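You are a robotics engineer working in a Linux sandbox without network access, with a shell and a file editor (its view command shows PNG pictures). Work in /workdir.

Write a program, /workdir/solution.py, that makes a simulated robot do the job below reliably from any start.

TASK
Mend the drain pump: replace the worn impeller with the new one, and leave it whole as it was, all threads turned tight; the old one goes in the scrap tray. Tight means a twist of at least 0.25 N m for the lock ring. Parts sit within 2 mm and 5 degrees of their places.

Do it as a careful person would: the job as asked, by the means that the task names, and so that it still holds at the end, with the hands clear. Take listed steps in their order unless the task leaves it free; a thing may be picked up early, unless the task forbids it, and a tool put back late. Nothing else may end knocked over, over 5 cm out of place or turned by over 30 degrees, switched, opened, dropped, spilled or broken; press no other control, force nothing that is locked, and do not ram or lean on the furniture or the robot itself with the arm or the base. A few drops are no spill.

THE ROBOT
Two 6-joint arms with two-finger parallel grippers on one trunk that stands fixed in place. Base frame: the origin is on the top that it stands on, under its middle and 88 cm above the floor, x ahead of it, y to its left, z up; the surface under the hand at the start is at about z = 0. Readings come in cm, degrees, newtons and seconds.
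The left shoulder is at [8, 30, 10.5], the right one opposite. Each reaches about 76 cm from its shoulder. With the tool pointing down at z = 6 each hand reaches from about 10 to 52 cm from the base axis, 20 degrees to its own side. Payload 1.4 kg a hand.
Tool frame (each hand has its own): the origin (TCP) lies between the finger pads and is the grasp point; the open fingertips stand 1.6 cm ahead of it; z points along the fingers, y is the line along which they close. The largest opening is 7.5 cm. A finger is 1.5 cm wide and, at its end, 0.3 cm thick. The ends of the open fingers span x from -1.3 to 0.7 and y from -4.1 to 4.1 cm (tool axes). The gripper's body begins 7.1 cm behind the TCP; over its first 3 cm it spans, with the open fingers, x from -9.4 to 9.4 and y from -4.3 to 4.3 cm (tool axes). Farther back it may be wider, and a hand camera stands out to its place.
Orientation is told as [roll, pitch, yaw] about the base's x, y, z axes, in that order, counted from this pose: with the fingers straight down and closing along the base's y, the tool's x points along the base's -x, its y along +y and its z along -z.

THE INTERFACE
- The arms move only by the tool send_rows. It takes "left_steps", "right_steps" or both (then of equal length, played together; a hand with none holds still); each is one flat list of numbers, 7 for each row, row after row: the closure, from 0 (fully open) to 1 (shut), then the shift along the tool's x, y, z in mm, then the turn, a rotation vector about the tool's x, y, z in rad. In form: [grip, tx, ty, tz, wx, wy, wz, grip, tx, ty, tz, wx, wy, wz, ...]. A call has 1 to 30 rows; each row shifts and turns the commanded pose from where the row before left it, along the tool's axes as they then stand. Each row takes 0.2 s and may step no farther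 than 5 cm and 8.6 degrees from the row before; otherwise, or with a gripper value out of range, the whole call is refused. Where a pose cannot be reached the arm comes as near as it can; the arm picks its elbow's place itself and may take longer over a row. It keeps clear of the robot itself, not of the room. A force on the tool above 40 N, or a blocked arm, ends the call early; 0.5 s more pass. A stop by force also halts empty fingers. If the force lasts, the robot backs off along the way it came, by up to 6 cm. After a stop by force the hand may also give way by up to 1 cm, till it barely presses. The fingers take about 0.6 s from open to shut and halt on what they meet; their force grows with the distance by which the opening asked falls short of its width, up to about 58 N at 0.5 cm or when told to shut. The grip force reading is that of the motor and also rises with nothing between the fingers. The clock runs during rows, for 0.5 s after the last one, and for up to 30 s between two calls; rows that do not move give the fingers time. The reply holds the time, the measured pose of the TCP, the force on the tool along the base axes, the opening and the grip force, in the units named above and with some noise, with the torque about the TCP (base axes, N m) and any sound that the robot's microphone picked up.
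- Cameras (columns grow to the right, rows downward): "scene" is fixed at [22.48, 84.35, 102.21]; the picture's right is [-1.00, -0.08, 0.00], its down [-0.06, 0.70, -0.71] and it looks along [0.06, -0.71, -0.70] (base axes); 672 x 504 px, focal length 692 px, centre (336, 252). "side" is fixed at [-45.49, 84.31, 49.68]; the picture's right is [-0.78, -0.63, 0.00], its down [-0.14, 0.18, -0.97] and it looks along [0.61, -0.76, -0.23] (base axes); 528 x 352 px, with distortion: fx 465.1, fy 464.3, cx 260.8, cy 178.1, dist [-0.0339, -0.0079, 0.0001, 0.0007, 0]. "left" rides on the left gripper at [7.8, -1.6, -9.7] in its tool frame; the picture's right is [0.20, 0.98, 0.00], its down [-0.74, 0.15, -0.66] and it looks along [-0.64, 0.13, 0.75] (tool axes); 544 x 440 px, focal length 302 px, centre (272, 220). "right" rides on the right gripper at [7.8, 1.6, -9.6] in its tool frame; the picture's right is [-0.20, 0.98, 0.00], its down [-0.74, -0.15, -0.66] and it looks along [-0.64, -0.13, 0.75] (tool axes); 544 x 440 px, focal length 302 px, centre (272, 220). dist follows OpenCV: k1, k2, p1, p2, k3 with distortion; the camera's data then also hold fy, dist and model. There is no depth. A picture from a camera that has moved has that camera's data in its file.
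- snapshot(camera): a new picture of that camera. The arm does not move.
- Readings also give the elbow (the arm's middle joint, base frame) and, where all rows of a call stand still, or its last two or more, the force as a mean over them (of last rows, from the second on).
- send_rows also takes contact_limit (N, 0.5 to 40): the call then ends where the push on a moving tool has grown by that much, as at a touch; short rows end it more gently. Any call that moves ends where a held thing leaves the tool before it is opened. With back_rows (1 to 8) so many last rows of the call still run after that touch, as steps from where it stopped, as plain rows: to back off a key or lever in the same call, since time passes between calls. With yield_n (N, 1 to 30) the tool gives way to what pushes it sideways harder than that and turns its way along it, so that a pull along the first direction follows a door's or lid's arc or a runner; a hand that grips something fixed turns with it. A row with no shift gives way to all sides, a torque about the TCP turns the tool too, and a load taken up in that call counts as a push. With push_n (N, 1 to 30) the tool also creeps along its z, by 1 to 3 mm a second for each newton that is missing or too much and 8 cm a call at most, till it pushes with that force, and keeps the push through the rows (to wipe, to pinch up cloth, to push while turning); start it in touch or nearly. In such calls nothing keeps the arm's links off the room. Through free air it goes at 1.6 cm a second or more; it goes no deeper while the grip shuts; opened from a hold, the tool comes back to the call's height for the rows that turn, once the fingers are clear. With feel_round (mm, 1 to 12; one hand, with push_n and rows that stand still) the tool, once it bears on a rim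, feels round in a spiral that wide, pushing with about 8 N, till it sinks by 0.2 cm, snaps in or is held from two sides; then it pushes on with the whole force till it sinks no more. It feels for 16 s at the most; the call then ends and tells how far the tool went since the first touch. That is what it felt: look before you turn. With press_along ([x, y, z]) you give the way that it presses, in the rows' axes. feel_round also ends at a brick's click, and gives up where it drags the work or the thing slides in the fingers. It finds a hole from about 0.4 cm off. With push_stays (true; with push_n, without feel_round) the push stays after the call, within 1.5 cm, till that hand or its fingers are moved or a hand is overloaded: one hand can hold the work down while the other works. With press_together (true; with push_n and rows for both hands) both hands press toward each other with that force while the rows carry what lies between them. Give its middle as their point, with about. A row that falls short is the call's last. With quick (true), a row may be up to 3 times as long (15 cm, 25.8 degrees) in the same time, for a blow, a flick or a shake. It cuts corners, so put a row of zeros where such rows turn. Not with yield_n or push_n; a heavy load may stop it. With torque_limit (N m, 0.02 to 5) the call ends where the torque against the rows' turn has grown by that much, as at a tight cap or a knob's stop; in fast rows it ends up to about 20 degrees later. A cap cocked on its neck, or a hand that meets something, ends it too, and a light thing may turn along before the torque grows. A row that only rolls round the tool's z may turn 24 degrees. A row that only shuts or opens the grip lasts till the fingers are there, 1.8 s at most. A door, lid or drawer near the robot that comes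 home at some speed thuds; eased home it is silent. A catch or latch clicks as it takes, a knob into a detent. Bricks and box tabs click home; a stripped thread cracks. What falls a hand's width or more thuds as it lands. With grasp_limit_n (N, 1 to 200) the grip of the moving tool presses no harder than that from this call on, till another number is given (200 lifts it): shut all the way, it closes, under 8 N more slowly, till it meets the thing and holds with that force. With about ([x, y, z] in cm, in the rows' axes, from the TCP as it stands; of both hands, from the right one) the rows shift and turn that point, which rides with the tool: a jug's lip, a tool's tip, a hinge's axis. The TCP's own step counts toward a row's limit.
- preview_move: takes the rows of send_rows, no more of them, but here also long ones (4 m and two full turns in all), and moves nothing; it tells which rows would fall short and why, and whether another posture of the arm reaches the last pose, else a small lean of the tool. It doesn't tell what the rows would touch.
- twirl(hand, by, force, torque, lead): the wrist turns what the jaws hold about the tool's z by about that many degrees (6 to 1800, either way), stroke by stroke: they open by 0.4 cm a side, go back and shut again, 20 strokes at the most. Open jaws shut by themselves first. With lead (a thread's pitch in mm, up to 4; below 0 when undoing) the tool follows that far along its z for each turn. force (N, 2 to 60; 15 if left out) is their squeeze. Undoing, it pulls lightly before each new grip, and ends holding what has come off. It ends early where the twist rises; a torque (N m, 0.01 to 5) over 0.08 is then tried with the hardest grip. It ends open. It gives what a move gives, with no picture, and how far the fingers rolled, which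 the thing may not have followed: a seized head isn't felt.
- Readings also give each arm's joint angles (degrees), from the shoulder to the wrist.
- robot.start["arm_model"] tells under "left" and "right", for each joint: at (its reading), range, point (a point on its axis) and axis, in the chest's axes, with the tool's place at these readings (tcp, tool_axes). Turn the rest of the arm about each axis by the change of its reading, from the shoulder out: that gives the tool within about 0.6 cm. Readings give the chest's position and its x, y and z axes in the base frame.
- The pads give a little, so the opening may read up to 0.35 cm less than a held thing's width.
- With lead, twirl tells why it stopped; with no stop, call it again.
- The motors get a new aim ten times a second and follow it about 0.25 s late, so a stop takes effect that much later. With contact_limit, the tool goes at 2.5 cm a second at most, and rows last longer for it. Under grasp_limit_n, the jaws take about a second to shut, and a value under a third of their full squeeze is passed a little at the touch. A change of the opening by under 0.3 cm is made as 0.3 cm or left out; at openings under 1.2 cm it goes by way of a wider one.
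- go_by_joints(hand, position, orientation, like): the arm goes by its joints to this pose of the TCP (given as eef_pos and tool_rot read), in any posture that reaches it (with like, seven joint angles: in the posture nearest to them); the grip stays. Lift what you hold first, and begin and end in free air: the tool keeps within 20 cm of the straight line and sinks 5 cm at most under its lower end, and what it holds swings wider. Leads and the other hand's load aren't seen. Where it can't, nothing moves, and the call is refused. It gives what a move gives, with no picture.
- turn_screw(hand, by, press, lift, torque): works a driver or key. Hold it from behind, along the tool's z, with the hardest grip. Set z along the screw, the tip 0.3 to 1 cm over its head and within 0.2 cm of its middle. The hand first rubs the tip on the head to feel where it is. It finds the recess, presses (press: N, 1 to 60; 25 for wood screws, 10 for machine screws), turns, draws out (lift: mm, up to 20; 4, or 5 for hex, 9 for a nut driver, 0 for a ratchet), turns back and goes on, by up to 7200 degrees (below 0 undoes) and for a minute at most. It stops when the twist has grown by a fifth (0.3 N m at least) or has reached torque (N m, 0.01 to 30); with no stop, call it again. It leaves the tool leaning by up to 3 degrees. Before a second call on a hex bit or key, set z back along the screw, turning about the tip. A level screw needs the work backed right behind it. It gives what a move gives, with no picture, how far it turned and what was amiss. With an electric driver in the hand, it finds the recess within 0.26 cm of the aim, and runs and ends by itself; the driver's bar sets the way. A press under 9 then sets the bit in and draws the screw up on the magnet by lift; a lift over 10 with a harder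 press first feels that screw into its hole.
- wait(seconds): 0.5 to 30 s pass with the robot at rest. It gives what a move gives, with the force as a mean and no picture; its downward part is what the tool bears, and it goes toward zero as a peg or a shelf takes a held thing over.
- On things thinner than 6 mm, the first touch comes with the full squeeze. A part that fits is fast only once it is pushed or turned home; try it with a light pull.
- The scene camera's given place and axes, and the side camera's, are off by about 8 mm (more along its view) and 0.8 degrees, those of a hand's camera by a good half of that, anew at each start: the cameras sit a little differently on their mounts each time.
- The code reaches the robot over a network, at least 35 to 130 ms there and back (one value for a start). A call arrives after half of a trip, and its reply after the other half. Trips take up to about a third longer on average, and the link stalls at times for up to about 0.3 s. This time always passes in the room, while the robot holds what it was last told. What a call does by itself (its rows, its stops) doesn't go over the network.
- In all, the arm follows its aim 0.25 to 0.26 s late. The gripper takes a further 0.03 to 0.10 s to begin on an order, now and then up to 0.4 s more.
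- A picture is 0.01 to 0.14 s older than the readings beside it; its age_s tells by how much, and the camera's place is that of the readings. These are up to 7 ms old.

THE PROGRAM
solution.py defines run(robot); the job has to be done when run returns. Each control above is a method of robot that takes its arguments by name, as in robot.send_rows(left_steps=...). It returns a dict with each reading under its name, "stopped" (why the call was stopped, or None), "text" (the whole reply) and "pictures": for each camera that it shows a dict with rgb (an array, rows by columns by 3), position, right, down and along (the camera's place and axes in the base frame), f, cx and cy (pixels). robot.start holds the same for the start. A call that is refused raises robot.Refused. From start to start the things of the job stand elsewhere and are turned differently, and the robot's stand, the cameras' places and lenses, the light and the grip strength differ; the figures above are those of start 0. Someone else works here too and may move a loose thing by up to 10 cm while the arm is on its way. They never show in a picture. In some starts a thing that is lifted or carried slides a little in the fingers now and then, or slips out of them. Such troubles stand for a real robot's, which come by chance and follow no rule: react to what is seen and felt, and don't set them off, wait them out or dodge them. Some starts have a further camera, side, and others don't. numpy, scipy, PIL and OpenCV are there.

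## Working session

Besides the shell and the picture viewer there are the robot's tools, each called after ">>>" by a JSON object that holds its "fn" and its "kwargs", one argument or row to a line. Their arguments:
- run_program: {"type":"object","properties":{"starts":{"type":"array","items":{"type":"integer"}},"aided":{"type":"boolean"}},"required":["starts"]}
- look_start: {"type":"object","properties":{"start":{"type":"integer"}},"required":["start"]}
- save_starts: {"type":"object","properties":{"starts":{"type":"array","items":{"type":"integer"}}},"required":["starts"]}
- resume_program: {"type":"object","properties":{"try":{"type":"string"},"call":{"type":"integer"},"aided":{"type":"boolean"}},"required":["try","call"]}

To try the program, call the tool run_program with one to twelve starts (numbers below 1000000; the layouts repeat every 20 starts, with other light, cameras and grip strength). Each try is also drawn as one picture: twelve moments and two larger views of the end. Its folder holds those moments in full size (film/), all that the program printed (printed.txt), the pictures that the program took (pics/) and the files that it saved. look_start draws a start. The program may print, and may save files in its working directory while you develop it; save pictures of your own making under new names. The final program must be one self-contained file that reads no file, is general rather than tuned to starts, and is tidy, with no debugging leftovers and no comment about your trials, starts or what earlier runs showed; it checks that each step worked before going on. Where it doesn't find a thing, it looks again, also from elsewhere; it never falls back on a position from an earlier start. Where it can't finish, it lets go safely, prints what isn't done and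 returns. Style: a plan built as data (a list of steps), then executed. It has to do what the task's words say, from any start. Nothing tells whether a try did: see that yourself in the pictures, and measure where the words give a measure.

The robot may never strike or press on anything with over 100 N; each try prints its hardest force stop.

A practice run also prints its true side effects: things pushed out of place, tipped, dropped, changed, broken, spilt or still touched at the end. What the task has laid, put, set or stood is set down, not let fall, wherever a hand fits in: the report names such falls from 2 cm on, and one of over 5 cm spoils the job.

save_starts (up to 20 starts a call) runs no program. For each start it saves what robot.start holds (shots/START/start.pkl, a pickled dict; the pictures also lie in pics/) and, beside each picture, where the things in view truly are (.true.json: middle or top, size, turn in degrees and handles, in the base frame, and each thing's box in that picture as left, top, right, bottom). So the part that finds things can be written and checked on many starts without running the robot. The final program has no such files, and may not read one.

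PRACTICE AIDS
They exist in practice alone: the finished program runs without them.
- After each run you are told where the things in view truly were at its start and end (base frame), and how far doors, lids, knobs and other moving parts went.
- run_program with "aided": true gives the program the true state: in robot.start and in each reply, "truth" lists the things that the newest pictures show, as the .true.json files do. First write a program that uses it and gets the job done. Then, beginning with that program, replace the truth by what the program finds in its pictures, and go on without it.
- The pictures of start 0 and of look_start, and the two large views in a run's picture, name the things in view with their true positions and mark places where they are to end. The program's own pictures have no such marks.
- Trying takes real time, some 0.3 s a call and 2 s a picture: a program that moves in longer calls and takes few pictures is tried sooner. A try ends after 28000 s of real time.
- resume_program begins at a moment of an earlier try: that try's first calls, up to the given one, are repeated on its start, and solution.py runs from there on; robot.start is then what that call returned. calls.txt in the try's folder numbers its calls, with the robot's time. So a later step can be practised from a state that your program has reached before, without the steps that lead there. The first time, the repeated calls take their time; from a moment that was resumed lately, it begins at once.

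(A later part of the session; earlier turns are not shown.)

```bash
cd /workdir && wc -l core.py dev.py && sed -n 1,420p core.py
```

```text
  875 core.py
   80 dev.py
  955 total
"""Mend the drain pump: open it, scrap the worn impeller, fit the new one and close it tight.

The hand cameras do the measuring. Outline models of the fingers, the pump and its parts are
fitted to their pictures: the fingers tell where a camera sits, the pump where a hand truly is.
Lengths are in cm and angles in degrees; a pose is a 4 x 4 matrix.
"""
import itertools
import math
from collections import namedtuple
from dataclasses import dataclass

import cv2
import numpy as np
from numpy.linalg import inv, norm
from scipy.spatial.transform import Rotation


class Trouble(Exception):
    """A step that could not be done."""


class Dropped(Trouble):
    """The part is no longer between the fingers."""


# ---------------------------------------------------------------- geometry

def pose(rotation=np.eye(3), position=(0, 0, 0)):
    matrix = np.eye(4)
    matrix[:3, :3], matrix[:3, 3] = rotation, position
    return matrix


def shift(x=0.0, y=0.0, z=0.0):
    return pose(position=(x, y, z))


def turn(x=0.0, y=0.0, z=0.0):
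    return pose(cv2.Rodrigues(np.radians(np.array([x, y, z], float)))[0])


def turn_vector(matrix):
    return np.degrees(Rotation.from_matrix(matrix[:3, :3]).as_rotvec())


def carry(matrix, points):
    return np.asarray(points) @ matrix[:3, :3].T + matrix[:3, 3]


def lifted(matrix, height):
    return shift(z=height) @ matrix


def standing(position, heading=0.0):
    return shift(*position) @ turn(z=heading)


def slant(matrix):
    """The angle between a pose's z axis and the vertical."""
    return math.degrees(math.acos(np.clip(matrix[2, 2], -1, 1)))


def between(start, goal, share):
    spin = turn_vector(inv(start) @ goal) * share
    return pose((start @ turn(*spin))[:3, :3], start[:3, 3] + share * (goal[:3, 3] - start[:3, 3]))


def steps_between(start, goal, length, angle):
    return max(1, math.ceil(max(norm(goal[:3, 3] - start[:3, 3]) / length,
                                norm(turn_vector(inv(start) @ goal)) / angle)))


def ramp(value, low, high):
    return np.clip((value - low) / (high - low), 0, 1)


def grid(*axes):
    return np.stack(np.meshgrid(*axes, indexing="ij"), -1).reshape(-1, len(axes))


DOWN = turn(y=180)


# ---------------------------------------------------------------- models

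Piece = namedtuple("Piece", "points stuff measured", defaults=(True,))


@dataclass(eq=False)
class Part:
    """A part of the pump. Its frame has the origin in the middle of its foot and z up."""

    name: str
    pieces: list
    radius: float
    height: float
    seat: float  # height of its foot in the whole pump
    entry: float  # height of its foot where, coming down, it first meets the pump
    pinch: float  # height above its foot at which the fingers take it
    width: float  # its width there
    opening: float  # how far the fingers open for it


def lathe(*profile):
    """Points on a solid of revolution, from (radius, height) pairs."""
    angle = np.radians(np.arange(0, 360, 7.5))
    return np.vstack([np.c_[r * np.cos(angle), r * np.sin(angle), np.full(len(angle), z)] for r, z in profile])


def slab(half_x, half_y, corner, *profile):
    """Points on a box with round corners, from (inset, height) pairs."""
    angle = np.radians(np.arange(7.5, 360, 15))
    across = np.c_[np.cos(angle), np.sin(angle)]
    middles = np.sign(across) * [half_x - corner, half_y - corner]
    return np.vstack([np.c_[middles + (corner - inset) * across, np.full(len(angle), z)] for inset, z in profile])


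def spout(radius, start, end):
    return carry(shift(z=8.87) @ turn(x=90), lathe((radius, start), (radius, end)))


def placed(pieces, matrix, measured=True):
    return [Piece(carry(matrix, p.points), p.stuff, p.measured and measured) for p in pieces]


def fingers(gap):
    """The fingers and the gripper's body in the tool frame."""
    sections = [(1.6, -0.6, 0.58, 0.61, 0.01, 0.01, 0.29),
                (-1.0, -2.81, 1.05, 0.6, 0.05, 0.11, 0.73),
                (-5.5, -5.5, 0.5, 0.63, 0.25, 0.36, 2.59)]
    pieces = []
    for side in (-1, 1):
        cuts = [np.array([[far, gap / 2 + far_y, z], [near, gap / 2 + near_y, z],
                          [back, gap / 2 + thick, z], [0.6 * far, gap / 2 + thick, z]]) * [1, side, 1]
                for z, far, near, back, far_y, near_y, thick in sections]
        pieces += [Piece(np.vstack(pair), "dark") for pair in zip(cuts, cuts[1:])]
    return pieces + [Piece(grid((-4, 1.2), (-7, 7), (-5, -8)), "dark", False)]


def impeller(name, stuff):
    pieces = [Piece(lathe((1.7, 0), (1.7, 0.25)), stuff),
              Piece(lathe((1.65, 0.35), (1.65, 1.1)), stuff, False),
              Piece(lathe((0.6, 1.1), (0.6, 3.35), (0.48, 3.5)), stuff)]
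    return Part(name, pieces, radius=1.7, height=3.5, seat=8.5, entry=10.9, pinch=2.7, width=1.2, opening=2.3)


WORN = impeller("worn impeller", "brown")
NEW = impeller("new impeller", "white")
TRAP = Part("coin trap",
            [Piece(lathe((1.85, 0), (1.85, 0.6)), "blue", False),
             Piece(lathe((2.36, 0.6), (2.36, 0.9)), "blue"),
             Piece(lathe((1.16, 0.9), (1.16, 2.45), (1.0, 2.6)), "blue")],
            radius=2.35, height=2.6, seat=10.3, entry=10.9, pinch=1.9, width=2.3, opening=4.2)
COVER = Part("inlet cover",
             [Piece(lathe((2.4, 0), (2.4, 0.3)), "white"),
              Piece(lathe((1.64, 0.3), (1.64, 3.3), (1.5, 3.6)), "white"),
              Piece(lathe((1.26, 3.6)), "bore")],
             radius=2.35, height=3.6, seat=11.2, entry=12.9, pinch=2.0, width=3.2, opening=5.0)
RING = Part("lock ring", [Piece(lathe((2.92, 0), (2.98, 2.0)), "yellow")],
            radius=2.95, height=2.0, seat=10.0, entry=14.8, pinch=1.2, width=5.85, opening=7.5)
PITCH, THREAD = 0.3, 0.6
TUBE_ABOVE_RING = [Piece(lathe((1.64, 1.4), (1.64, 3.3), (1.5, 3.6)), "white"), COVER.pieces[2]]

BOARD_TOP, BOARD_X, BOARD_Y = 0.9, (-12.5, 14.5), (-30.0, 30.0)
PUMP = [Piece(slab(5.5, 7.0, 0.25, (0.15, 0.95), (0, 1.1), (0, 2.2), (0.15, 2.4)), "plate"),
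        Piece(grid((-2, 2), (2.5, 5.7), (2.6, 6.2)), "coil", False),
        Piece(grid((-2.6, 2.6), (-3.1, 3.1), (2.1, 6.3)), "dark", False),
        Piece(spout(0.75, 2.0, 5.63), "dark"),
        Piece(spout(0.84, 4.94, 5.23), "dark"),
        Piece(lathe((2.45, 7.9), (2.45, 10.85)), "dark")]
PUMP_BOXES = [((-6.4, -7.9, 0), (6.4, 7.9, 2.4)), ((-2.7, -3.2, 0), (2.7, 6.7, 6.4)),
              ((-0.9, -5.7, 8), (0.9, 0, 9.7)), ((-2.6, -2.6, 0), (2.6, 2.6, 14.8))]
TRAY = [Piece(slab(4.25, 5.5, 0.9, (0.2, 0), (0, 0.3), (0, 2.2)), "red")]
TRAY_FLOOR = 0.4


def likeness(colour, stuff):
    """How much colours look like a material, from 0 to 1."""
    red, green, blue = np.moveaxis(colour, -1, 0)
    light = np.maximum(np.maximum(red, green), blue) + 0.02
    warm = (red - blue) / light
    if stuff == "dark":
        return ramp(light, 0.48, 0.3) * ramp(abs(red - blue), 0.17, 0.1)
    if stuff == "bore":
        return ramp(light, 0.7, 0.3)
    if stuff == "plate":
        return ramp(warm, 0.06, -0.15) * ramp(light, 0.1, 0.2)
    if stuff == "yellow":
        return ramp((green - blue) / light, 0.2, 0.6) * ramp(green / light, 0.6, 0.72)
    if stuff == "white":
        return ramp(abs(warm - 0.03), 0.3, 0.03) * ramp(light, 0.2, 0.36)
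    if stuff == "blue":
        return ramp(warm, -0.25, -0.45) * ramp((blue - green) / light, 0.1, 0.22) * ramp(light, 0.08, 0.16)
    if stuff == "red":
        return ramp((red - green) / light, 0.3, 0.55)
    return (ramp(warm, 0.12, 0.28) * ramp((red - green) / light, 0.45, 0.3)
            * ramp(light, 0.1, 0.2) * ramp(light, 0.72, 0.5))


# ---------------------------------------------------------------- seeing

Fit = namedtuple("Fit", "pose support share")


class View:
    """One picture, with the means to find and fit outline models in it (all in the camera's frame)."""

    def __init__(self, picture):
        self.rgb = np.asarray(picture["rgb"], np.float32) / 255
        self.size = np.array(self.rgb.shape[1::-1])
        self.focal, self.centre = picture["f"], np.array([picture["cx"], picture["cy"]]) - 0.5
        axes = np.array([picture["right"], picture["down"], picture["along"]]).T
        self.camera = pose(Rotation.from_matrix(axes).as_matrix(), picture["position"])
        self.maps = {}

    def pixels(self, points):
        return self.centre + self.focal * points[..., :2] / np.maximum(points[..., 2:], 0.5)

    def paint(self, pieces):
        """Which piece shows at each pixel (later ones lie in front), and each piece's hull."""
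        shown, hulls = np.full(self.rgb.shape[:2], -1, np.int16), []
        for number, piece in enumerate(pieces):
            pixels = np.clip(self.pixels(piece.points), -2000, 2000)
            hull = cv2.convexHull(pixels.astype(np.float32), returnPoints=False)[:, 0]
            cv2.fillConvexPoly(shown, np.round(pixels[hull] * 16).astype(np.int32), number, shift=4)
            hulls.append(hull)
        return shown, hulls

    def outline(self, pieces):
        """Points along the visible outlines, their outward normals in the picture, and their materials."""
        shown, hulls = self.paint(pieces)
        stuffs = np.array([piece.stuff for piece in pieces] + [""])
        found = [(np.zeros((0, 3)), np.zeros((0, 2)), stuffs[:0])]
        for number, (piece, hull) in enumerate(zip(pieces, hulls)):
            if not piece.measured or piece.points[:, 2].min() < 1.0:
                continue
            first, second = piece.points[hull], piece.points[np.roll(hull, -1)]
            edge = self.pixels(second) - self.pixels(first)
            length = norm(edge, axis=1) + 1e-9
            run = np.r_[0, np.cumsum(length)]
            stations = np.arange(0, run[-1], 3.0)
            index = np.searchsorted(run, stations, "right") - 1
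            points = first[index] + ((stations - run[index]) / length[index])[:, None] * (second - first)[index]
            normals = edge[index, ::-1] * [1, -1] / length[index, None]
            pixels = self.pixels(points)
            keep = np.flatnonzero(((pixels > 5) & (pixels < self.size - 6)).all(1))
            inner, outer = (shown[tuple(np.round(pixels[keep] + d * normals[keep]).astype(int).T[::-1])]
                            for d in (-2, 3))
            keep = keep[(inner == number) & (outer < number) & (stuffs[outer] != piece.stuff)]
            found.append((points[keep], normals[keep], np.full(len(keep), piece.stuff)))
        return [np.concatenate(column) for column in zip(*found)]

    def edges(self, pixels, normals, stuffs, reach):
        """How far along each normal its material truly ends, and how clear that edge is."""
        offsets = np.arange(-reach - 4, reach + 4.01, 0.5)
        along = (pixels[:, None] + offsets[:, None] * normals[:, None]).astype(np.float32)
        sideways = (normals[:, None, ::-1] * [1, -1]).astype(np.float32)
        colours = sum(cv2.remap(self.rgb, along + d * sideways, None, cv2.INTER_LINEAR,
                                borderMode=cv2.BORDER_REPLICATE) for d in (-1, 0, 1)) / 3
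        total = np.zeros(colours.shape[:2])
        for stuff in set(stuffs):
            total[stuffs == stuff] = np.cumsum(likeness(colours[stuffs == stuff], stuff), 1)
        contrast = (2 * total[:, 7:-9] - total[:, 1:-15] - total[:, 13:-3]) / 6
        best, row = np.argmax(contrast - 0.3 * (offsets[8:-8] / reach) ** 2, 1), np.arange(len(pixels))
        near = colours[row[:, None], best[:, None] + np.arange(2, 15)]
        slope = np.einsum("nkc,nc->nk", near[:, :-2] - near[:, 2:], near[:, :3].mean(1) - near[:, -3:].mean(1))
        slope = np.maximum(slope - 0.4 * slope.max(1, keepdims=True), 0) + 1e-9
        fine = slope @ np.arange(-2.5, 2.6, 0.5) / slope.sum(1)
        return offsets[8:-8][best] + fine, ramp(contrast[row, best], 0.12, 0.35)

    def fit(self, pieces, guess, spread, pivot=0.0, behind=(), before=(), reach=10):
        """The pose near `guess` that lays the pieces' outlines on the picture's edges.

        `spread` is the guess's uncertainty along and about its own axes, at height `pivot`.
        """
        prior, change, current = np.asarray(spread, float) ** -2, np.zeros(6), guess
        for window in np.round(np.geomspace(reach, 2.5, 6) * 2) / 2:
            points, normals, stuffs = self.outline([*behind, *placed(pieces, current), *before])
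            if len(points) < 8:
                return Fit(guess, 0, 0.0)
            misses, trust = self.edges(self.pixels(points), normals, stuffs, window)
            slopes = self.focal / points[:, 2:] * np.c_[normals, -(normals * points[:, :2]).sum(1) / points[:, 2]]
            arms = points - carry(current, [0, 0, pivot])
            rates = np.c_[slopes @ guess[:3, :3], np.radians(np.cross(arms, slopes)) @ guess[:3, :3]]
            step = np.zeros(6)
            for scale in np.geomspace(window / 2, max(window / 6, 0.6), 5):
                weight = trust / (1 + ((misses - rates @ step) / scale) ** 2) ** 2 / 1.5
                step = np.linalg.solve(rates.T @ (weight[:, None] * rates) + np.diag(prior),
                                       rates.T @ (weight * misses) - prior * change)
            change += step
            current = guess @ shift(*change[:3] + [0, 0, pivot]) @ turn(*change[3:]) @ shift(z=-pivot)
        support = float(trust[abs(misses - rates @ step) < 1.2].sum())
        return Fit(current, support, support / len(points))

    def scan(self, pieces, guess, offsets, before=()):
        """The best of the poses `guess` moved by `offsets`, by the contrast across the outline, with its score."""
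        points, normals, stuffs = self.outline(placed(pieces, guess))
        if len(points) < 15:
            return guess, 0.0
        hidden, score = self.paint(before)[0] >= 0, np.zeros(len(offsets))
        for stuff in set(stuffs):
            if stuff not in self.maps:
                self.maps[stuff] = cv2.GaussianBlur(likeness(self.rgb, stuff), (0, 0), 1.5)
            image = np.where(hidden, np.float32("nan"), self.maps[stuff])
            pixels = self.pixels(points[stuffs == stuff] + offsets[:, None])
            inner, outer = (cv2.remap(image, (pixels + d * normals[stuffs == stuff]).astype(np.float32), None,
                                      cv2.INTER_NEAREST, borderValue=math.nan) for d in (-3, 4))
            score += np.nansum(inner - outer, 1)
        best = np.argmax(score)
        return shift(*offsets[best]) @ guess, score[best] / max(len(points), 40)

    def search(self, pieces, frame, guesses, spread, span=2.5, pivot=0.0, behind=(), before=(), tries=3):
        """Fits, best first, from the likeliest places within `span` of the guesses, which are given in `frame`."""
        offsets = grid(*[np.linspace(-span, span, 19)] * 2) @ frame[:3, :2].T
        scans = sorted((self.scan(pieces, frame @ guess, offsets, before) for guess in guesses), key=lambda s: -s[1])
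        fits = [self.fit(pieces, start, spread, pivot, behind, before, reach=12) for start, _ in scans[:tries]]
        return sorted(fits, key=lambda fit: -fit.support * fit.share)


# ---------------------------------------------------------------- moving

JOINTS = [0, 1, 3, 4, 5, 6]
DEAD_BANDS = np.array([[0.35, 0.85, 1.0, 0.55, 0.65, 0.68], [0.35, 1.25, 0.8, 1.0, 0.65, 0.68]])  # up, down
FULL_GAP = 7.5


class Linkage:
    """An arm's kinematics."""

    def __init__(self, start, side):
        model, chest = start["arm_model"][side], np.array(start["chest position"])
        self.home = np.array(model["at"], float)[JOINTS]
        self.low, self.high = np.array(model["range"], float)[JOINTS].T
        self.low[1], self.high[2] = -34.0, 145.5  # folded further, the arm would meet itself
        self.points, axes = np.array(model["point"])[JOINTS] + chest, np.array(model["axis"])[JOINTS]
        self.axes = axes / norm(axes, axis=1, keepdims=True)
        self.tool = pose(Rotation.from_matrix(np.array(model["tool_axes"]).T).as_matrix(), model["tcp"] + chest)

    def chain(self, angles):
        """The tool's pose, and its rates of shift and turn for each joint."""
        frame, axes, points = np.eye(4), [], []
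        for axis, point, angle in zip(self.axes, self.points, angles - self.home):
            axes.append(frame[:3, :3] @ axis)
            points.append(carry(frame, point))
            rotation = turn(*axis * angle)[:3, :3]
            frame = frame @ pose(rotation, point - rotation @ point)
        frame = frame @ self.tool
        return frame, np.c_[np.radians(np.cross(axes, frame[:3, 3] - points)), axes].T

    def solve(self, goal, angles):
        """Joint angles for a pose, or None."""
        for _ in range(30):
            frame, rates = self.chain(angles)
            miss = np.r_[goal[:3, 3] - frame[:3, 3], turn_vector(goal @ inv(frame))]
            if abs(miss).max() < 1e-3:
                return angles
            step = np.linalg.solve(rates.T @ rates + 1e-6 * np.eye(6), rates.T @ miss)
            angles = angles + step * min(1, 20 / abs(step).max())
        return None


class Arm:
    """An arm that moves to true poses, allowing for its joints' friction and its readings' errors."""

    def __init__(self, robot, side):
        self.robot, self.side, self.links = robot, side, Linkage(robot.start, side)
        self.bias, self.offset, self.angles = np.zeros(6), np.zeros(3), self.links.home
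        self.opening, self.squeeze, self.calibrated, self.bands = FULL_GAP, 20, False, DEAD_BANDS.copy()
        self.command = self.take(robot.start)
        self.mount = inv(View(robot.start["pictures"][side]).camera) @ self.command
        self.base = self.links.points[0, :2]

    def take(self, reply):
        """Notes a reply's readings and returns the pose as read."""
        rotation = Rotation.from_euler("xyz", reply[self.side + "_tool_rot"], degrees=True).as_matrix()
        read = pose(rotation, reply[self.side + "_eef_pos"]) @ DOWN
        self.angles = self.links.solve(read, self.angles)
        self.gap, self.torque = reply[self.side + "_finger_gap"], np.array(reply[self.side + "_torque"])
        return read

    @property
    def tool(self):
        return shift(*self.offset) @ self.links.chain(self.angles + self.bias)[0]

    @property
    def eye(self):
        """The world as the hand's camera has it."""
        return self.mount @ inv(self.tool)

    def correct(self, true):
        """Takes on a measured tool pose as errors of the wrist's joints and a shift."""
        for _ in range(3):
            frame, rates = self.links.chain(self.angles + self.bias)
            self.bias[3:] += np.linalg.solve(rates[3:, 3:], turn_vector(true @ inv(frame)))
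        self.offset += true[:3, 3] - self.tool[:3, 3]

    def heading(self, position):
        x, y = position[:2] - self.base
        return math.degrees(math.atan2(y, x))

    def angles_for(self, goal, near, margin=0.0):
        angles = self.links.solve(shift(*-self.offset) @ goal, near + self.bias)
        if angles is None:
            return None
        angles = angles - self.bias
        return angles if np.all((angles > self.links.low + margin) & (angles < self.links.high - margin)) else None

    def reaches(self, *goals):
        return all(self.angles_for(goal, self.links.home, margin=3.0) is not None for goal in goals)

    def send(self, rows, **options):
        """Plays rows and returns why they were stopped, if they were."""
        closure = float(np.clip(1 - self.opening / FULL_GAP, 0, 1))
        for first in range(0, len(rows), 30):
            steps = [float(value) for row in rows[first:first + 30] for value in (closure, *row)]
            reply = self.robot.send_rows(**{self.side + "_steps": steps}, grasp_limit_n=self.squeeze, **options)
            read = self.take(reply)
            if reply["stopped"] or "out of reach" in reply["text"]:
                self.command = read
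                return reply["stopped"] or "out of reach"
```

```bash
cd /workdir && sed -n 420,1000p core.py
```

```text
                return reply["stopped"] or "out of reach"
        return None

    def follow(self, path, rest=2, touching=False, **options):
        """Moves through joint angles, leading each joint by its dead band, which moves in free air refine."""
        rows, lead, first, last = [], np.zeros(6), self.angles, self.angles
        for angles in path:
            lead, last = np.clip(lead + (angles - last) / 0.12, -1, 1), angles
            aim = np.clip(angles + lead * np.where(lead > 0, *self.bands), self.links.low, self.links.high)
            start, goal = self.command, self.links.chain(aim)[0]
            count = steps_between(start, goal, 4.5, 8.0)
            for step in range(count):
                frame = between(start, goal, (step + 1) / count)
                change, self.command = inv(self.command) @ frame, frame
                rows.append(np.r_[10 * change[:3, 3], np.radians(turn_vector(change))])
        stopped = self.send(rows + [np.zeros(6)] * rest, **options)
        if rest and not touching and not stopped:
            lag, moved = (aim - self.angles) * lead, abs(self.angles - first) > 0.2
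            for band, way in zip(self.bands, (1, -1)):
                band += 0.25 * np.clip(lag - band, -0.5, 0.5) * (moved & (lead == way))
        return stopped

    def go(self, *goals, pace=2.5, spin=5.0, **options):
        """Moves the tool along straight lines through the poses."""
        path, here = [self.angles], self.tool
        for goal in goals:
            count = steps_between(here, goal, pace, spin)
            for share in np.arange(1, count + 1) / count:
                if goal is goals[-1]:
                    share = (share + math.sin(share * math.pi / 2)) / 2
                path.append(self.angles_for(between(here, goal, share), path[-1], margin=-1.5))
                if path[-1] is None:
                    raise Trouble(f"the {self.side} arm cannot reach a pose on its way")
            here = goal
        return self.follow(path[1:], **options)

    def grip(self, opening, squeeze=None):
        self.opening, self.squeeze = opening, squeeze or self.squeeze
        self.send([np.zeros(6)] * 3)

    def look(self):
        return View(self.robot.snapshot(camera=self.side)["pictures"][self.side])

    def blinkers(self):
        """What the gripper hides from its camera."""
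        return placed(fingers(self.gap), self.mount, measured=False)

    def calibrate(self, view):
        """Finds from the open fingers how the camera sits on the hand."""
        offsets = grid(*[np.linspace(-1.4, 1.4, 29)] * 2, [0])
        start, _ = view.scan(fingers(self.gap), self.mount, offsets)
        fit = view.fit(fingers(self.gap), start, [0.3, 0.3, 0.4, 0.25, 0.25, 0.25], pivot=1.0, reach=12)
        fit = view.fit(fingers(self.gap), fit.pose, [0.3, 0.3, 0.4, 0.1, 0.1, 0.1], pivot=1.0, reach=5)
        self.calibrated = fit.share > 0.5
        if self.calibrated:
            self.mount = fit.pose


# ---------------------------------------------------------------- the job

PINCH_DEPTH = 0.9
STROKE = (35.0, 145.0)  # headings of the hand, from the pump's x axis, between which the fingers miss the spout


def holding(part, tilt):
    """The tool's pose in the frame of a part that it holds, leaning back by `tilt`."""
    return shift(z=part.pinch) @ turn(y=-tilt) @ DOWN @ shift(z=-PINCH_DEPTH)


def hand_points(gap):
    """Points on the fingers, the gripper, the wrist and the camera, in the tool frame."""
    share = np.linspace(0, 1, 4)[:, None, None]
    points = [(p.points[:4] + share * (p.points[4:] - p.points[:4])).reshape(-1, 3) for p in fingers(gap)[:4]]
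    side = max(4.5, gap / 2 + 2.7)
    for low, high in (((-9.4, -side, -10), (0.8, side, -5.5)), ((-15.5, -3.5, -21), (-1, 3.5, -13)),
                      ((7, -3, -12), (10.5, 3, -8.5))):
        points.append(grid(*[np.linspace(a, b, 7) for a, b in zip(low, high)]))
    return np.vstack(points)


class Job:
    """What is known of the scene, and the steps of the work."""

    def __init__(self, robot):
        self.right, self.left = Arm(robot, "right"), Arm(robot, "left")
        self.pump = self.tray = self.held = self.grasp = None
        self.stack = {part: part.seat for part in (WORN, TRAP, COVER, RING)}
        self.places = {}

    # ---- looking

    def pump_pieces(self):
        if not self.stack:
            return PUMP
        part, height = list(self.stack.items())[-1]
        pieces = PUMP + placed(part.pieces, shift(z=height), measured=part in (TRAP, COVER) or height == RING.seat)
        return pieces + placed(TUBE_ABOVE_RING, shift(z=COVER.seat)) if part is RING else pieces

    def in_hand(self, arm):
        """The gripper and what it holds, as things that hide the view."""
        load = placed(self.held.pieces, arm.mount @ self.grasp, measured=False) if self.held else []
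        return load + arm.blinkers()

    def survey(self, arm, heading, tilt=22.0, height=22.0):
        """A picture of the table in the direction `heading` from the arm's base."""
        arm.opening = FULL_GAP
        self.travel(arm, standing((*arm.base, height), heading) @ shift(x=22) @ turn(y=-tilt) @ DOWN)
        view = arm.look()
        if not arm.calibrated:
            arm.calibrate(view)
        return view

    def sight_pump(self, arm, view=None):
        """Measures from the pump's outline where the hand truly is."""
        view, pieces, before = view or arm.look(), self.pump_pieces(), self.in_hand(arm)
        fit = Fit(None, 0, 0)
        if arm.bias.any():
            fit = view.fit(pieces, arm.eye @ self.pump, [0.4, 0.4, 0.4, 0.7, 0.7, 0.7], pivot=11, before=before)
        if fit.share < 0.65:
            fit = max(fit, *view.search(pieces, arm.eye, [self.pump], [1, 1, 1, 3, 3, 3], span=3.0, pivot=11,
                                        before=before), key=lambda f: f.support)
        if fit.share < 0.4 or fit.support < 80:
            raise Trouble("the pump is not where it was")
        arm.correct(self.pump @ inv(fit.pose) @ arm.mount)
        return view

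    def sight_load(self, arm, view):
        """Measures how the held part sits between the fingers."""
        fit = view.fit(self.held.pieces, arm.mount @ self.grasp, [0.2, 0.03, 0.2, 0.7, 1.5, 0.01],
                       pivot=self.held.pinch, before=arm.blinkers())
        if fit.share > 0.4:
            self.grasp = inv(arm.mount) @ fit.pose
        return fit

    def sight_seated(self, arm, part, view):
        """The pose of a part that is on the pump."""
        pieces, before = part.pieces, arm.blinkers()
        if part in (WORN, NEW):
            pieces = pieces[2:]
        if part is RING:
            before = placed(TUBE_ABOVE_RING, arm.eye @ lifted(self.pump, COVER.seat), measured=False) + before
        fits = [view.fit(pieces, arm.eye @ lifted(self.pump, height), [0.07, 0.07, 0.5, 2, 2, 0.01],
                         pivot=part.height / 2, before=before)
                for height in np.arange(part.seat, part.seat + 2.2, 0.5)]
        fit = max(fits, key=lambda f: f.support)
        return inv(arm.eye) @ fit.pose if fit.share > 0.4 else None

    def sight_loose(self, arm, part, view, guesses):
        """The pose of a part that stands near one of the guesses, or None."""
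        fit = view.search(part.pieces, arm.eye, guesses, [1, 1, 0.4, 1.5, 1.5, 0.01], pivot=part.pinch,
                          before=arm.blinkers())[0]
        place = inv(arm.eye) @ fit.pose
        return place if fit.share > 0.5 and fit.support > 14 and abs(place[2, 3] - guesses[0][2, 3]) < 2 else None

    def board_grid(self):
        spots = grid(np.arange(BOARD_X[0] + 1, BOARD_X[1] + 2, 5), np.arange(BOARD_Y[0], BOARD_Y[1] + 1, 5))
        return [self.pump @ shift(x, y, BOARD_TOP) for x, y in spots]

    def find_pump(self):
        arm = self.right
        top = placed(RING.pieces, shift(z=RING.seat)) + placed(TUBE_ABOVE_RING, shift(z=COVER.seat))
        spots = [shift(x, y) for x, y in grid(np.arange(17, 48, 5), np.arange(-30, 16, 5))]
        for heading in (48, 25, 65):
            view = self.survey(arm, heading)
            fit = view.search(top, arm.eye, spots, [2, 2, 1, 3, 3, 0.01], pivot=12, before=arm.blinkers())[0]
            x, y, _ = carry(inv(arm.eye) @ fit.pose, [0, 0, 12])
            turns = [standing((x, y, 0), yaw) for yaw in range(0, 360, 10)]
            fit = view.search(self.pump_pieces(), arm.eye, turns, [1.5, 1.5, 1.5, 4, 4, 6], span=1.5, pivot=8,
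                              before=arm.blinkers(), tries=5)[0]
            if arm.calibrated and fit.share > 0.55 and fit.support > 120:
                seen = inv(arm.eye) @ fit.pose
                x, y, _ = carry(seen, [0, 0, 12])
                self.pump = standing((x, y, 0), math.degrees(math.atan2(seen[1, 0], seen[0, 0])))
                arm.correct(self.pump @ inv(fit.pose) @ arm.mount)
                return
        raise Trouble("the pump was not found")

    def find_tray(self):
        arm = self.right
        first = 10 if self.tray is None else arm.heading(self.tray[:3, 3])
        for heading in (first, 25, -10, 50):
            view = self.survey(arm, heading, tilt=15, height=20)
            guesses = [spot @ turn(z=yaw) for spot in self.board_grid() for yaw in (-60, -30, 0, 30, 60, 90)]
            fit = view.search(TRAY, arm.eye, guesses, [2, 2, 0.3, 0.7, 0.7, 15], before=arm.blinkers())[0]
            if fit.share > 0.55 and fit.support > 50:
                self.tray = inv(arm.eye) @ fit.pose
                return
        raise Trouble("the scrap tray was not found")

    def find_new(self):
        arm = self.left
        for heading in (-40, -20, -55):
            view = self.survey(arm, heading, tilt=15, height=19)
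            if arm.calibrated:
                place = self.sight_loose(arm, NEW, view, self.board_grid())
                if place is not None:
                    self.places[NEW] = place
                    return
        raise Trouble("the new impeller was not found")

    # ---- keeping clear

    def room(self, points, but=None):
        """The least distance from the points to the pump, the tray and the parts that stand about."""
        boxes = [(self.pump, low, high) for low, high in PUMP_BOXES]
        if self.tray is not None and but is not TRAY:
            boxes.append((self.tray, (-4.25, -5.5, 0), (4.25, 5.5, 2.2)))
        boxes += [(place, (-p.radius, -p.radius, 0), (p.radius, p.radius, p.height))
                  for p, place in self.places.items() if p is not but]
        distances = []
        for frame, low, high in boxes:
            local = carry(inv(frame), points)
            distances.append(norm(local - np.clip(local, low, high), axis=1).min())
        return min(distances)

    def travel(self, arm, goal, height=None):
        """Goes up, across and down to a pose."""
        here = arm.tool
        height = max(height or 0, here[2, 3], goal[2, 3])
        up = lifted(here, height - here[2, 3])
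        if not arm.reaches(up):
            up = pose(goal[:3, :3], up[:3, 3])
        stopped = arm.go(up, lifted(goal, height - goal[2, 3]), goal, rest=3)
        self.check_load(arm, stopped)

    def check_load(self, arm, stopped):
        if self.held and (stopped and "left the tool" in stopped or arm.gap < self.held.width - 0.6):
            part, self.held = self.held, None
            raise Dropped(f"the {part.name} slipped from the fingers")

    def parking_spot(self, arm, part, tilt):
        """The free place on the board nearest to the pump where the hand can put a part and take it again."""
        rim, hand = lathe((part.radius, 0.5)), hand_points(part.opening)
        spots = grid(np.arange(BOARD_X[0] + 4, BOARD_X[1] - 5), np.arange(BOARD_Y[0] + 3.5, 0))
        for margin in (2.3, 1.6, 1.0):
            for x, y in sorted(spots, key=norm):
                position = carry(self.pump, [x, y, BOARD_TOP])
                place = standing(position, arm.heading(position))
                tool = place @ holding(part, tilt)
                if (self.room(carry(place, rim)) > margin and self.room(carry(tool, hand)) > margin
                        and arm.reaches(tool)):
                    return place
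        raise Trouble(f"there is no room for the {part.name}")

    # ---- handling

    def over_pump(self, arm, height):
        return standing((*self.pump[:2, 3], height), arm.heading(self.pump[:3, 3]))

    def least_tilt(self, arm, part):
        for tilt in np.arange(10.0, 46.0, 2.5):
            if arm.reaches(self.over_pump(arm, part.entry + 2.2) @ holding(part, tilt)):
                return tilt
        raise Trouble(f"the {arm.side} hand does not reach over the pump")

    def close_on(self, arm, part, hold, locate):
        """Brings the open fingers round a part, looking again at each stage, and takes it."""
        for above in (1.9, 0.6, 0.0, 0.0, 0.0):
            place = locate()
            miss = (inv(place @ hold) @ arm.tool)[:3, 3]
            if np.all(abs(miss) < [0.15, 0.1, 0.15]):
                break
            arm.go(lifted(place @ hold, above), pace=1.0)
        arm.grip(0.0, squeeze=20)
        if abs(arm.gap - part.width) > 0.4:
            raise Trouble(f"the fingers missed the {part.name}")
        self.stack.pop(part, None)
        self.places.pop(part, None)
        self.held, self.grasp = part, inv(arm.tool) @ place
        self.sight_load(arm, arm.look())

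    def let_go(self, arm, rise):
        part, self.held = self.held, None
        arm.grip(part.opening)
        arm.go(lifted(arm.tool, rise), pace=1.5)

    def move_load(self, arm, *places, **options):
        self.check_load(arm, arm.go(*[place @ inv(self.grasp) for place in places], **options))
        return arm.tool @ self.grasp

    def lift_off(self, arm, part):
        """Takes the topmost part from the pump and holds it above it."""
        place, hold = self.over_pump(arm, self.stack[part]), holding(part, self.least_tilt(arm, part))
        arm.opening = part.opening
        self.travel(arm, lifted(place @ hold, part.entry + 2.0 - place[2, 3]), height=18.5)

        def locate():
            self.sight_pump(arm)
            return place

        self.close_on(arm, part, hold, locate)
        self.move_load(arm, self.over_pump(arm, part.entry + 1.5), pace=0.6)

    def set_down(self, arm, place):
        """Carries the held part from over the pump to a place and stands it there."""
        part = self.held
        self.move_load(arm, lifted(place, (arm.tool @ self.grasp)[2, 3] - place[2, 3]), lifted(place, 1.5))
        self.sight_load(arm, arm.look())
        self.move_load(arm, lifted(place, -0.6), pace=0.4, touching=True)
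        place = standing((arm.tool @ self.grasp)[:3, 3], arm.heading(place[:3, 3]))
        self.let_go(arm, 3.5)
        seen = self.sight_loose(arm, part, arm.look(), [place])
        if seen is None:
            raise Trouble(f"the {part.name} does not stand where it was put")
        self.places[part] = seen

    def pick_up(self, arm, part):
        """Takes a part from the board and holds it high enough to pass over the pump."""
        tilt = self.least_tilt(arm, part)
        hold = holding(part, tilt)

        def locate():
            seen = self.sight_loose(arm, part, arm.look(), [self.places[part]])
            if seen is None:
                raise Trouble(f"the {part.name} is not where it was")
            self.places[part] = standing(seen[:3, 3], arm.heading(seen[:3, 3]))
            return self.places[part]

        position = self.places[part][:3, 3]
        arm.opening = max(part.opening, 4.0)
        self.travel(arm, lifted(standing(position, arm.heading(position)) @ hold, 5.0), height=18.0)
        self.close_on(arm, part, hold, locate)
        here = arm.tool @ self.grasp
        self.move_load(arm, lifted(here, 1.0), pace=0.5, rest=0)
        self.move_load(arm, lifted(here, part.entry + 2.0 - here[2, 3]), rest=0)

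    def lower_onto_pump(self, arm):
        """Centres the held part over the pump by sight, lowers it to its seat and lets go."""
        part = self.held
        seat = part.seat + THREAD * (part is RING)
        for above in (2.0, 1.3, 0.8, 0.5, 0.4, 0.35, 0.3, 0.25):
            self.move_load(arm, self.over_pump(arm, part.entry + above), rest=3)
            self.sight_load(arm, self.sight_pump(arm))
            here = arm.tool @ self.grasp
            if above < 0.8 and norm(here[:2, 3] - self.pump[:2, 3]) < 0.07:
                break
        here = self.move_load(arm, self.over_pump(arm, seat - 0.15), pace=0.25, rest=3, touching=True)
        self.sight_load(arm, self.sight_pump(arm))
        self.let_go(arm, part.entry + 2.0 - seat)
        self.stack[part] = seat
        seen = self.sight_seated(arm, part, self.sight_pump(arm))
        if seen is None or abs(seen[2, 3] - seat) > 0.15 or slant(seen) > 4:
            raise Trouble(f"the {part.name} did not go home")

    # ---- the lock ring

    def ring_pose(self, heading):
        return self.pump @ shift(z=self.stack[RING]) @ turn(z=heading) @ holding(RING, 0.0)

    def swing(self, start, end, **options):
        """Turns the right hand round the pump's axis."""
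        poses = [self.ring_pose(heading) for heading in np.linspace(start, end, math.ceil(abs(end - start) / 5) + 1)]
        return self.right.go(*poses[1:], spin=6.0, **options)

    def round_ring(self, heading):
        """Brings the open fingers down round the ring."""
        arm = self.right
        arm.opening = FULL_GAP
        hover = self.over_pump(arm, RING.entry + 2.0) @ holding(RING, self.least_tilt(arm, RING))
        self.travel(arm, hover, height=18.5)
        self.sight_pump(arm)
        start = arm.heading(self.pump[:3, 3]) - math.degrees(math.atan2(self.pump[1, 0], self.pump[0, 0]))
        arm.go(self.over_pump(arm, self.stack[RING] + 2.5) @ holding(RING, 8.0), pace=1.5)
        self.sight_pump(arm)
        arm.go(self.ring_pose(start), pace=1.0)
        self.sight_pump(arm)
        if abs(heading - start) > 1:
            self.swing(start, heading)

    def ring_height(self):
        seen = self.sight_seated(self.right, RING, self.sight_pump(self.right))
        if seen is None:
            raise Trouble("the lock ring is not on the pump")
        return seen[2, 3]

    def stroke(self, start, end, **options):
        """Grips the ring, turns it and opens again."""
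        arm = self.right
        arm.go(self.ring_pose(start))
        arm.grip(0.0, squeeze=35)
        if abs(arm.gap - RING.width) > 0.4:
            raise Trouble("the fingers missed the lock ring")
        stopped = self.swing(start, end, touching=True, **options)
        arm.grip(FULL_GAP)
        return stopped

    def undo_ring(self):
        start, end = STROKE
        self.round_ring(start)
        tight = self.ring_height()
        for count in range(1, 12):
            self.stroke(start, end)
            rise = count * PITCH * (end - start) / 360
            self.stack[RING] = RING.seat + min(rise, THREAD)
            self.swing(end, start)
            if self.ring_height() - tight > THREAD - 0.17 and rise > THREAD:
                return
        raise Trouble("the lock ring does not come loose")

    def tighten_ring(self):
        end, start = STROKE
        self.round_ring(start)
        for count in range(1, 12):
            self.ring_height()
            if self.stroke(start, end, torque_limit=0.5):
                return
            self.stack[RING] = max(self.stack[RING] - PITCH * (start - end) / 360, RING.seat)
            self.swing(end, start)
        raise Trouble("the lock ring does not get tight")

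    # ---- the steps

    def set_aside(self, part):
        arm = self.right
        place = self.parking_spot(arm, part, self.least_tilt(arm, part))
        self.lift_off(arm, part)
        self.set_down(arm, place)

    def scrap(self, part):
        arm = self.right
        self.find_tray()
        self.lift_off(arm, part)
        position = carry(self.tray, [0, 0, TRAY_FLOOR])
        self.set_down(arm, standing(position, arm.heading(position)))

    def put_on(self, part):
        arm = self.left if part is NEW else self.right
        if part is NEW:
            self.find_new()
            self.sight_pump(arm, self.survey(arm, arm.heading(self.pump[:3, 3]), tilt=28))
            self.find_new()
        self.pick_up(arm, part)
        self.lower_onto_pump(arm)
        if part is NEW:
            self.survey(arm, -20, tilt=15, height=19)

    def clear_hands(self):
        self.survey(self.right, 25)


PLAN = [
    ("find the pump", Job.find_pump),
    ("find the scrap tray", Job.find_tray),
    ("find the new impeller", Job.find_new),
    ("undo the lock ring", Job.undo_ring),
    ("set the lock ring aside", Job.set_aside, RING),
    ("set the inlet cover aside", Job.set_aside, COVER),
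    ("set the coin trap aside", Job.set_aside, TRAP),
    ("put the worn impeller in the scrap tray", Job.scrap, WORN),
    ("fit the new impeller", Job.put_on, NEW),
    ("fit the coin trap", Job.put_on, TRAP),
    ("fit the inlet cover", Job.put_on, COVER),
    ("put the lock ring on", Job.put_on, RING),
    ("turn the lock ring tight", Job.tighten_ring),
    ("clear the hands", Job.clear_hands),
]
```

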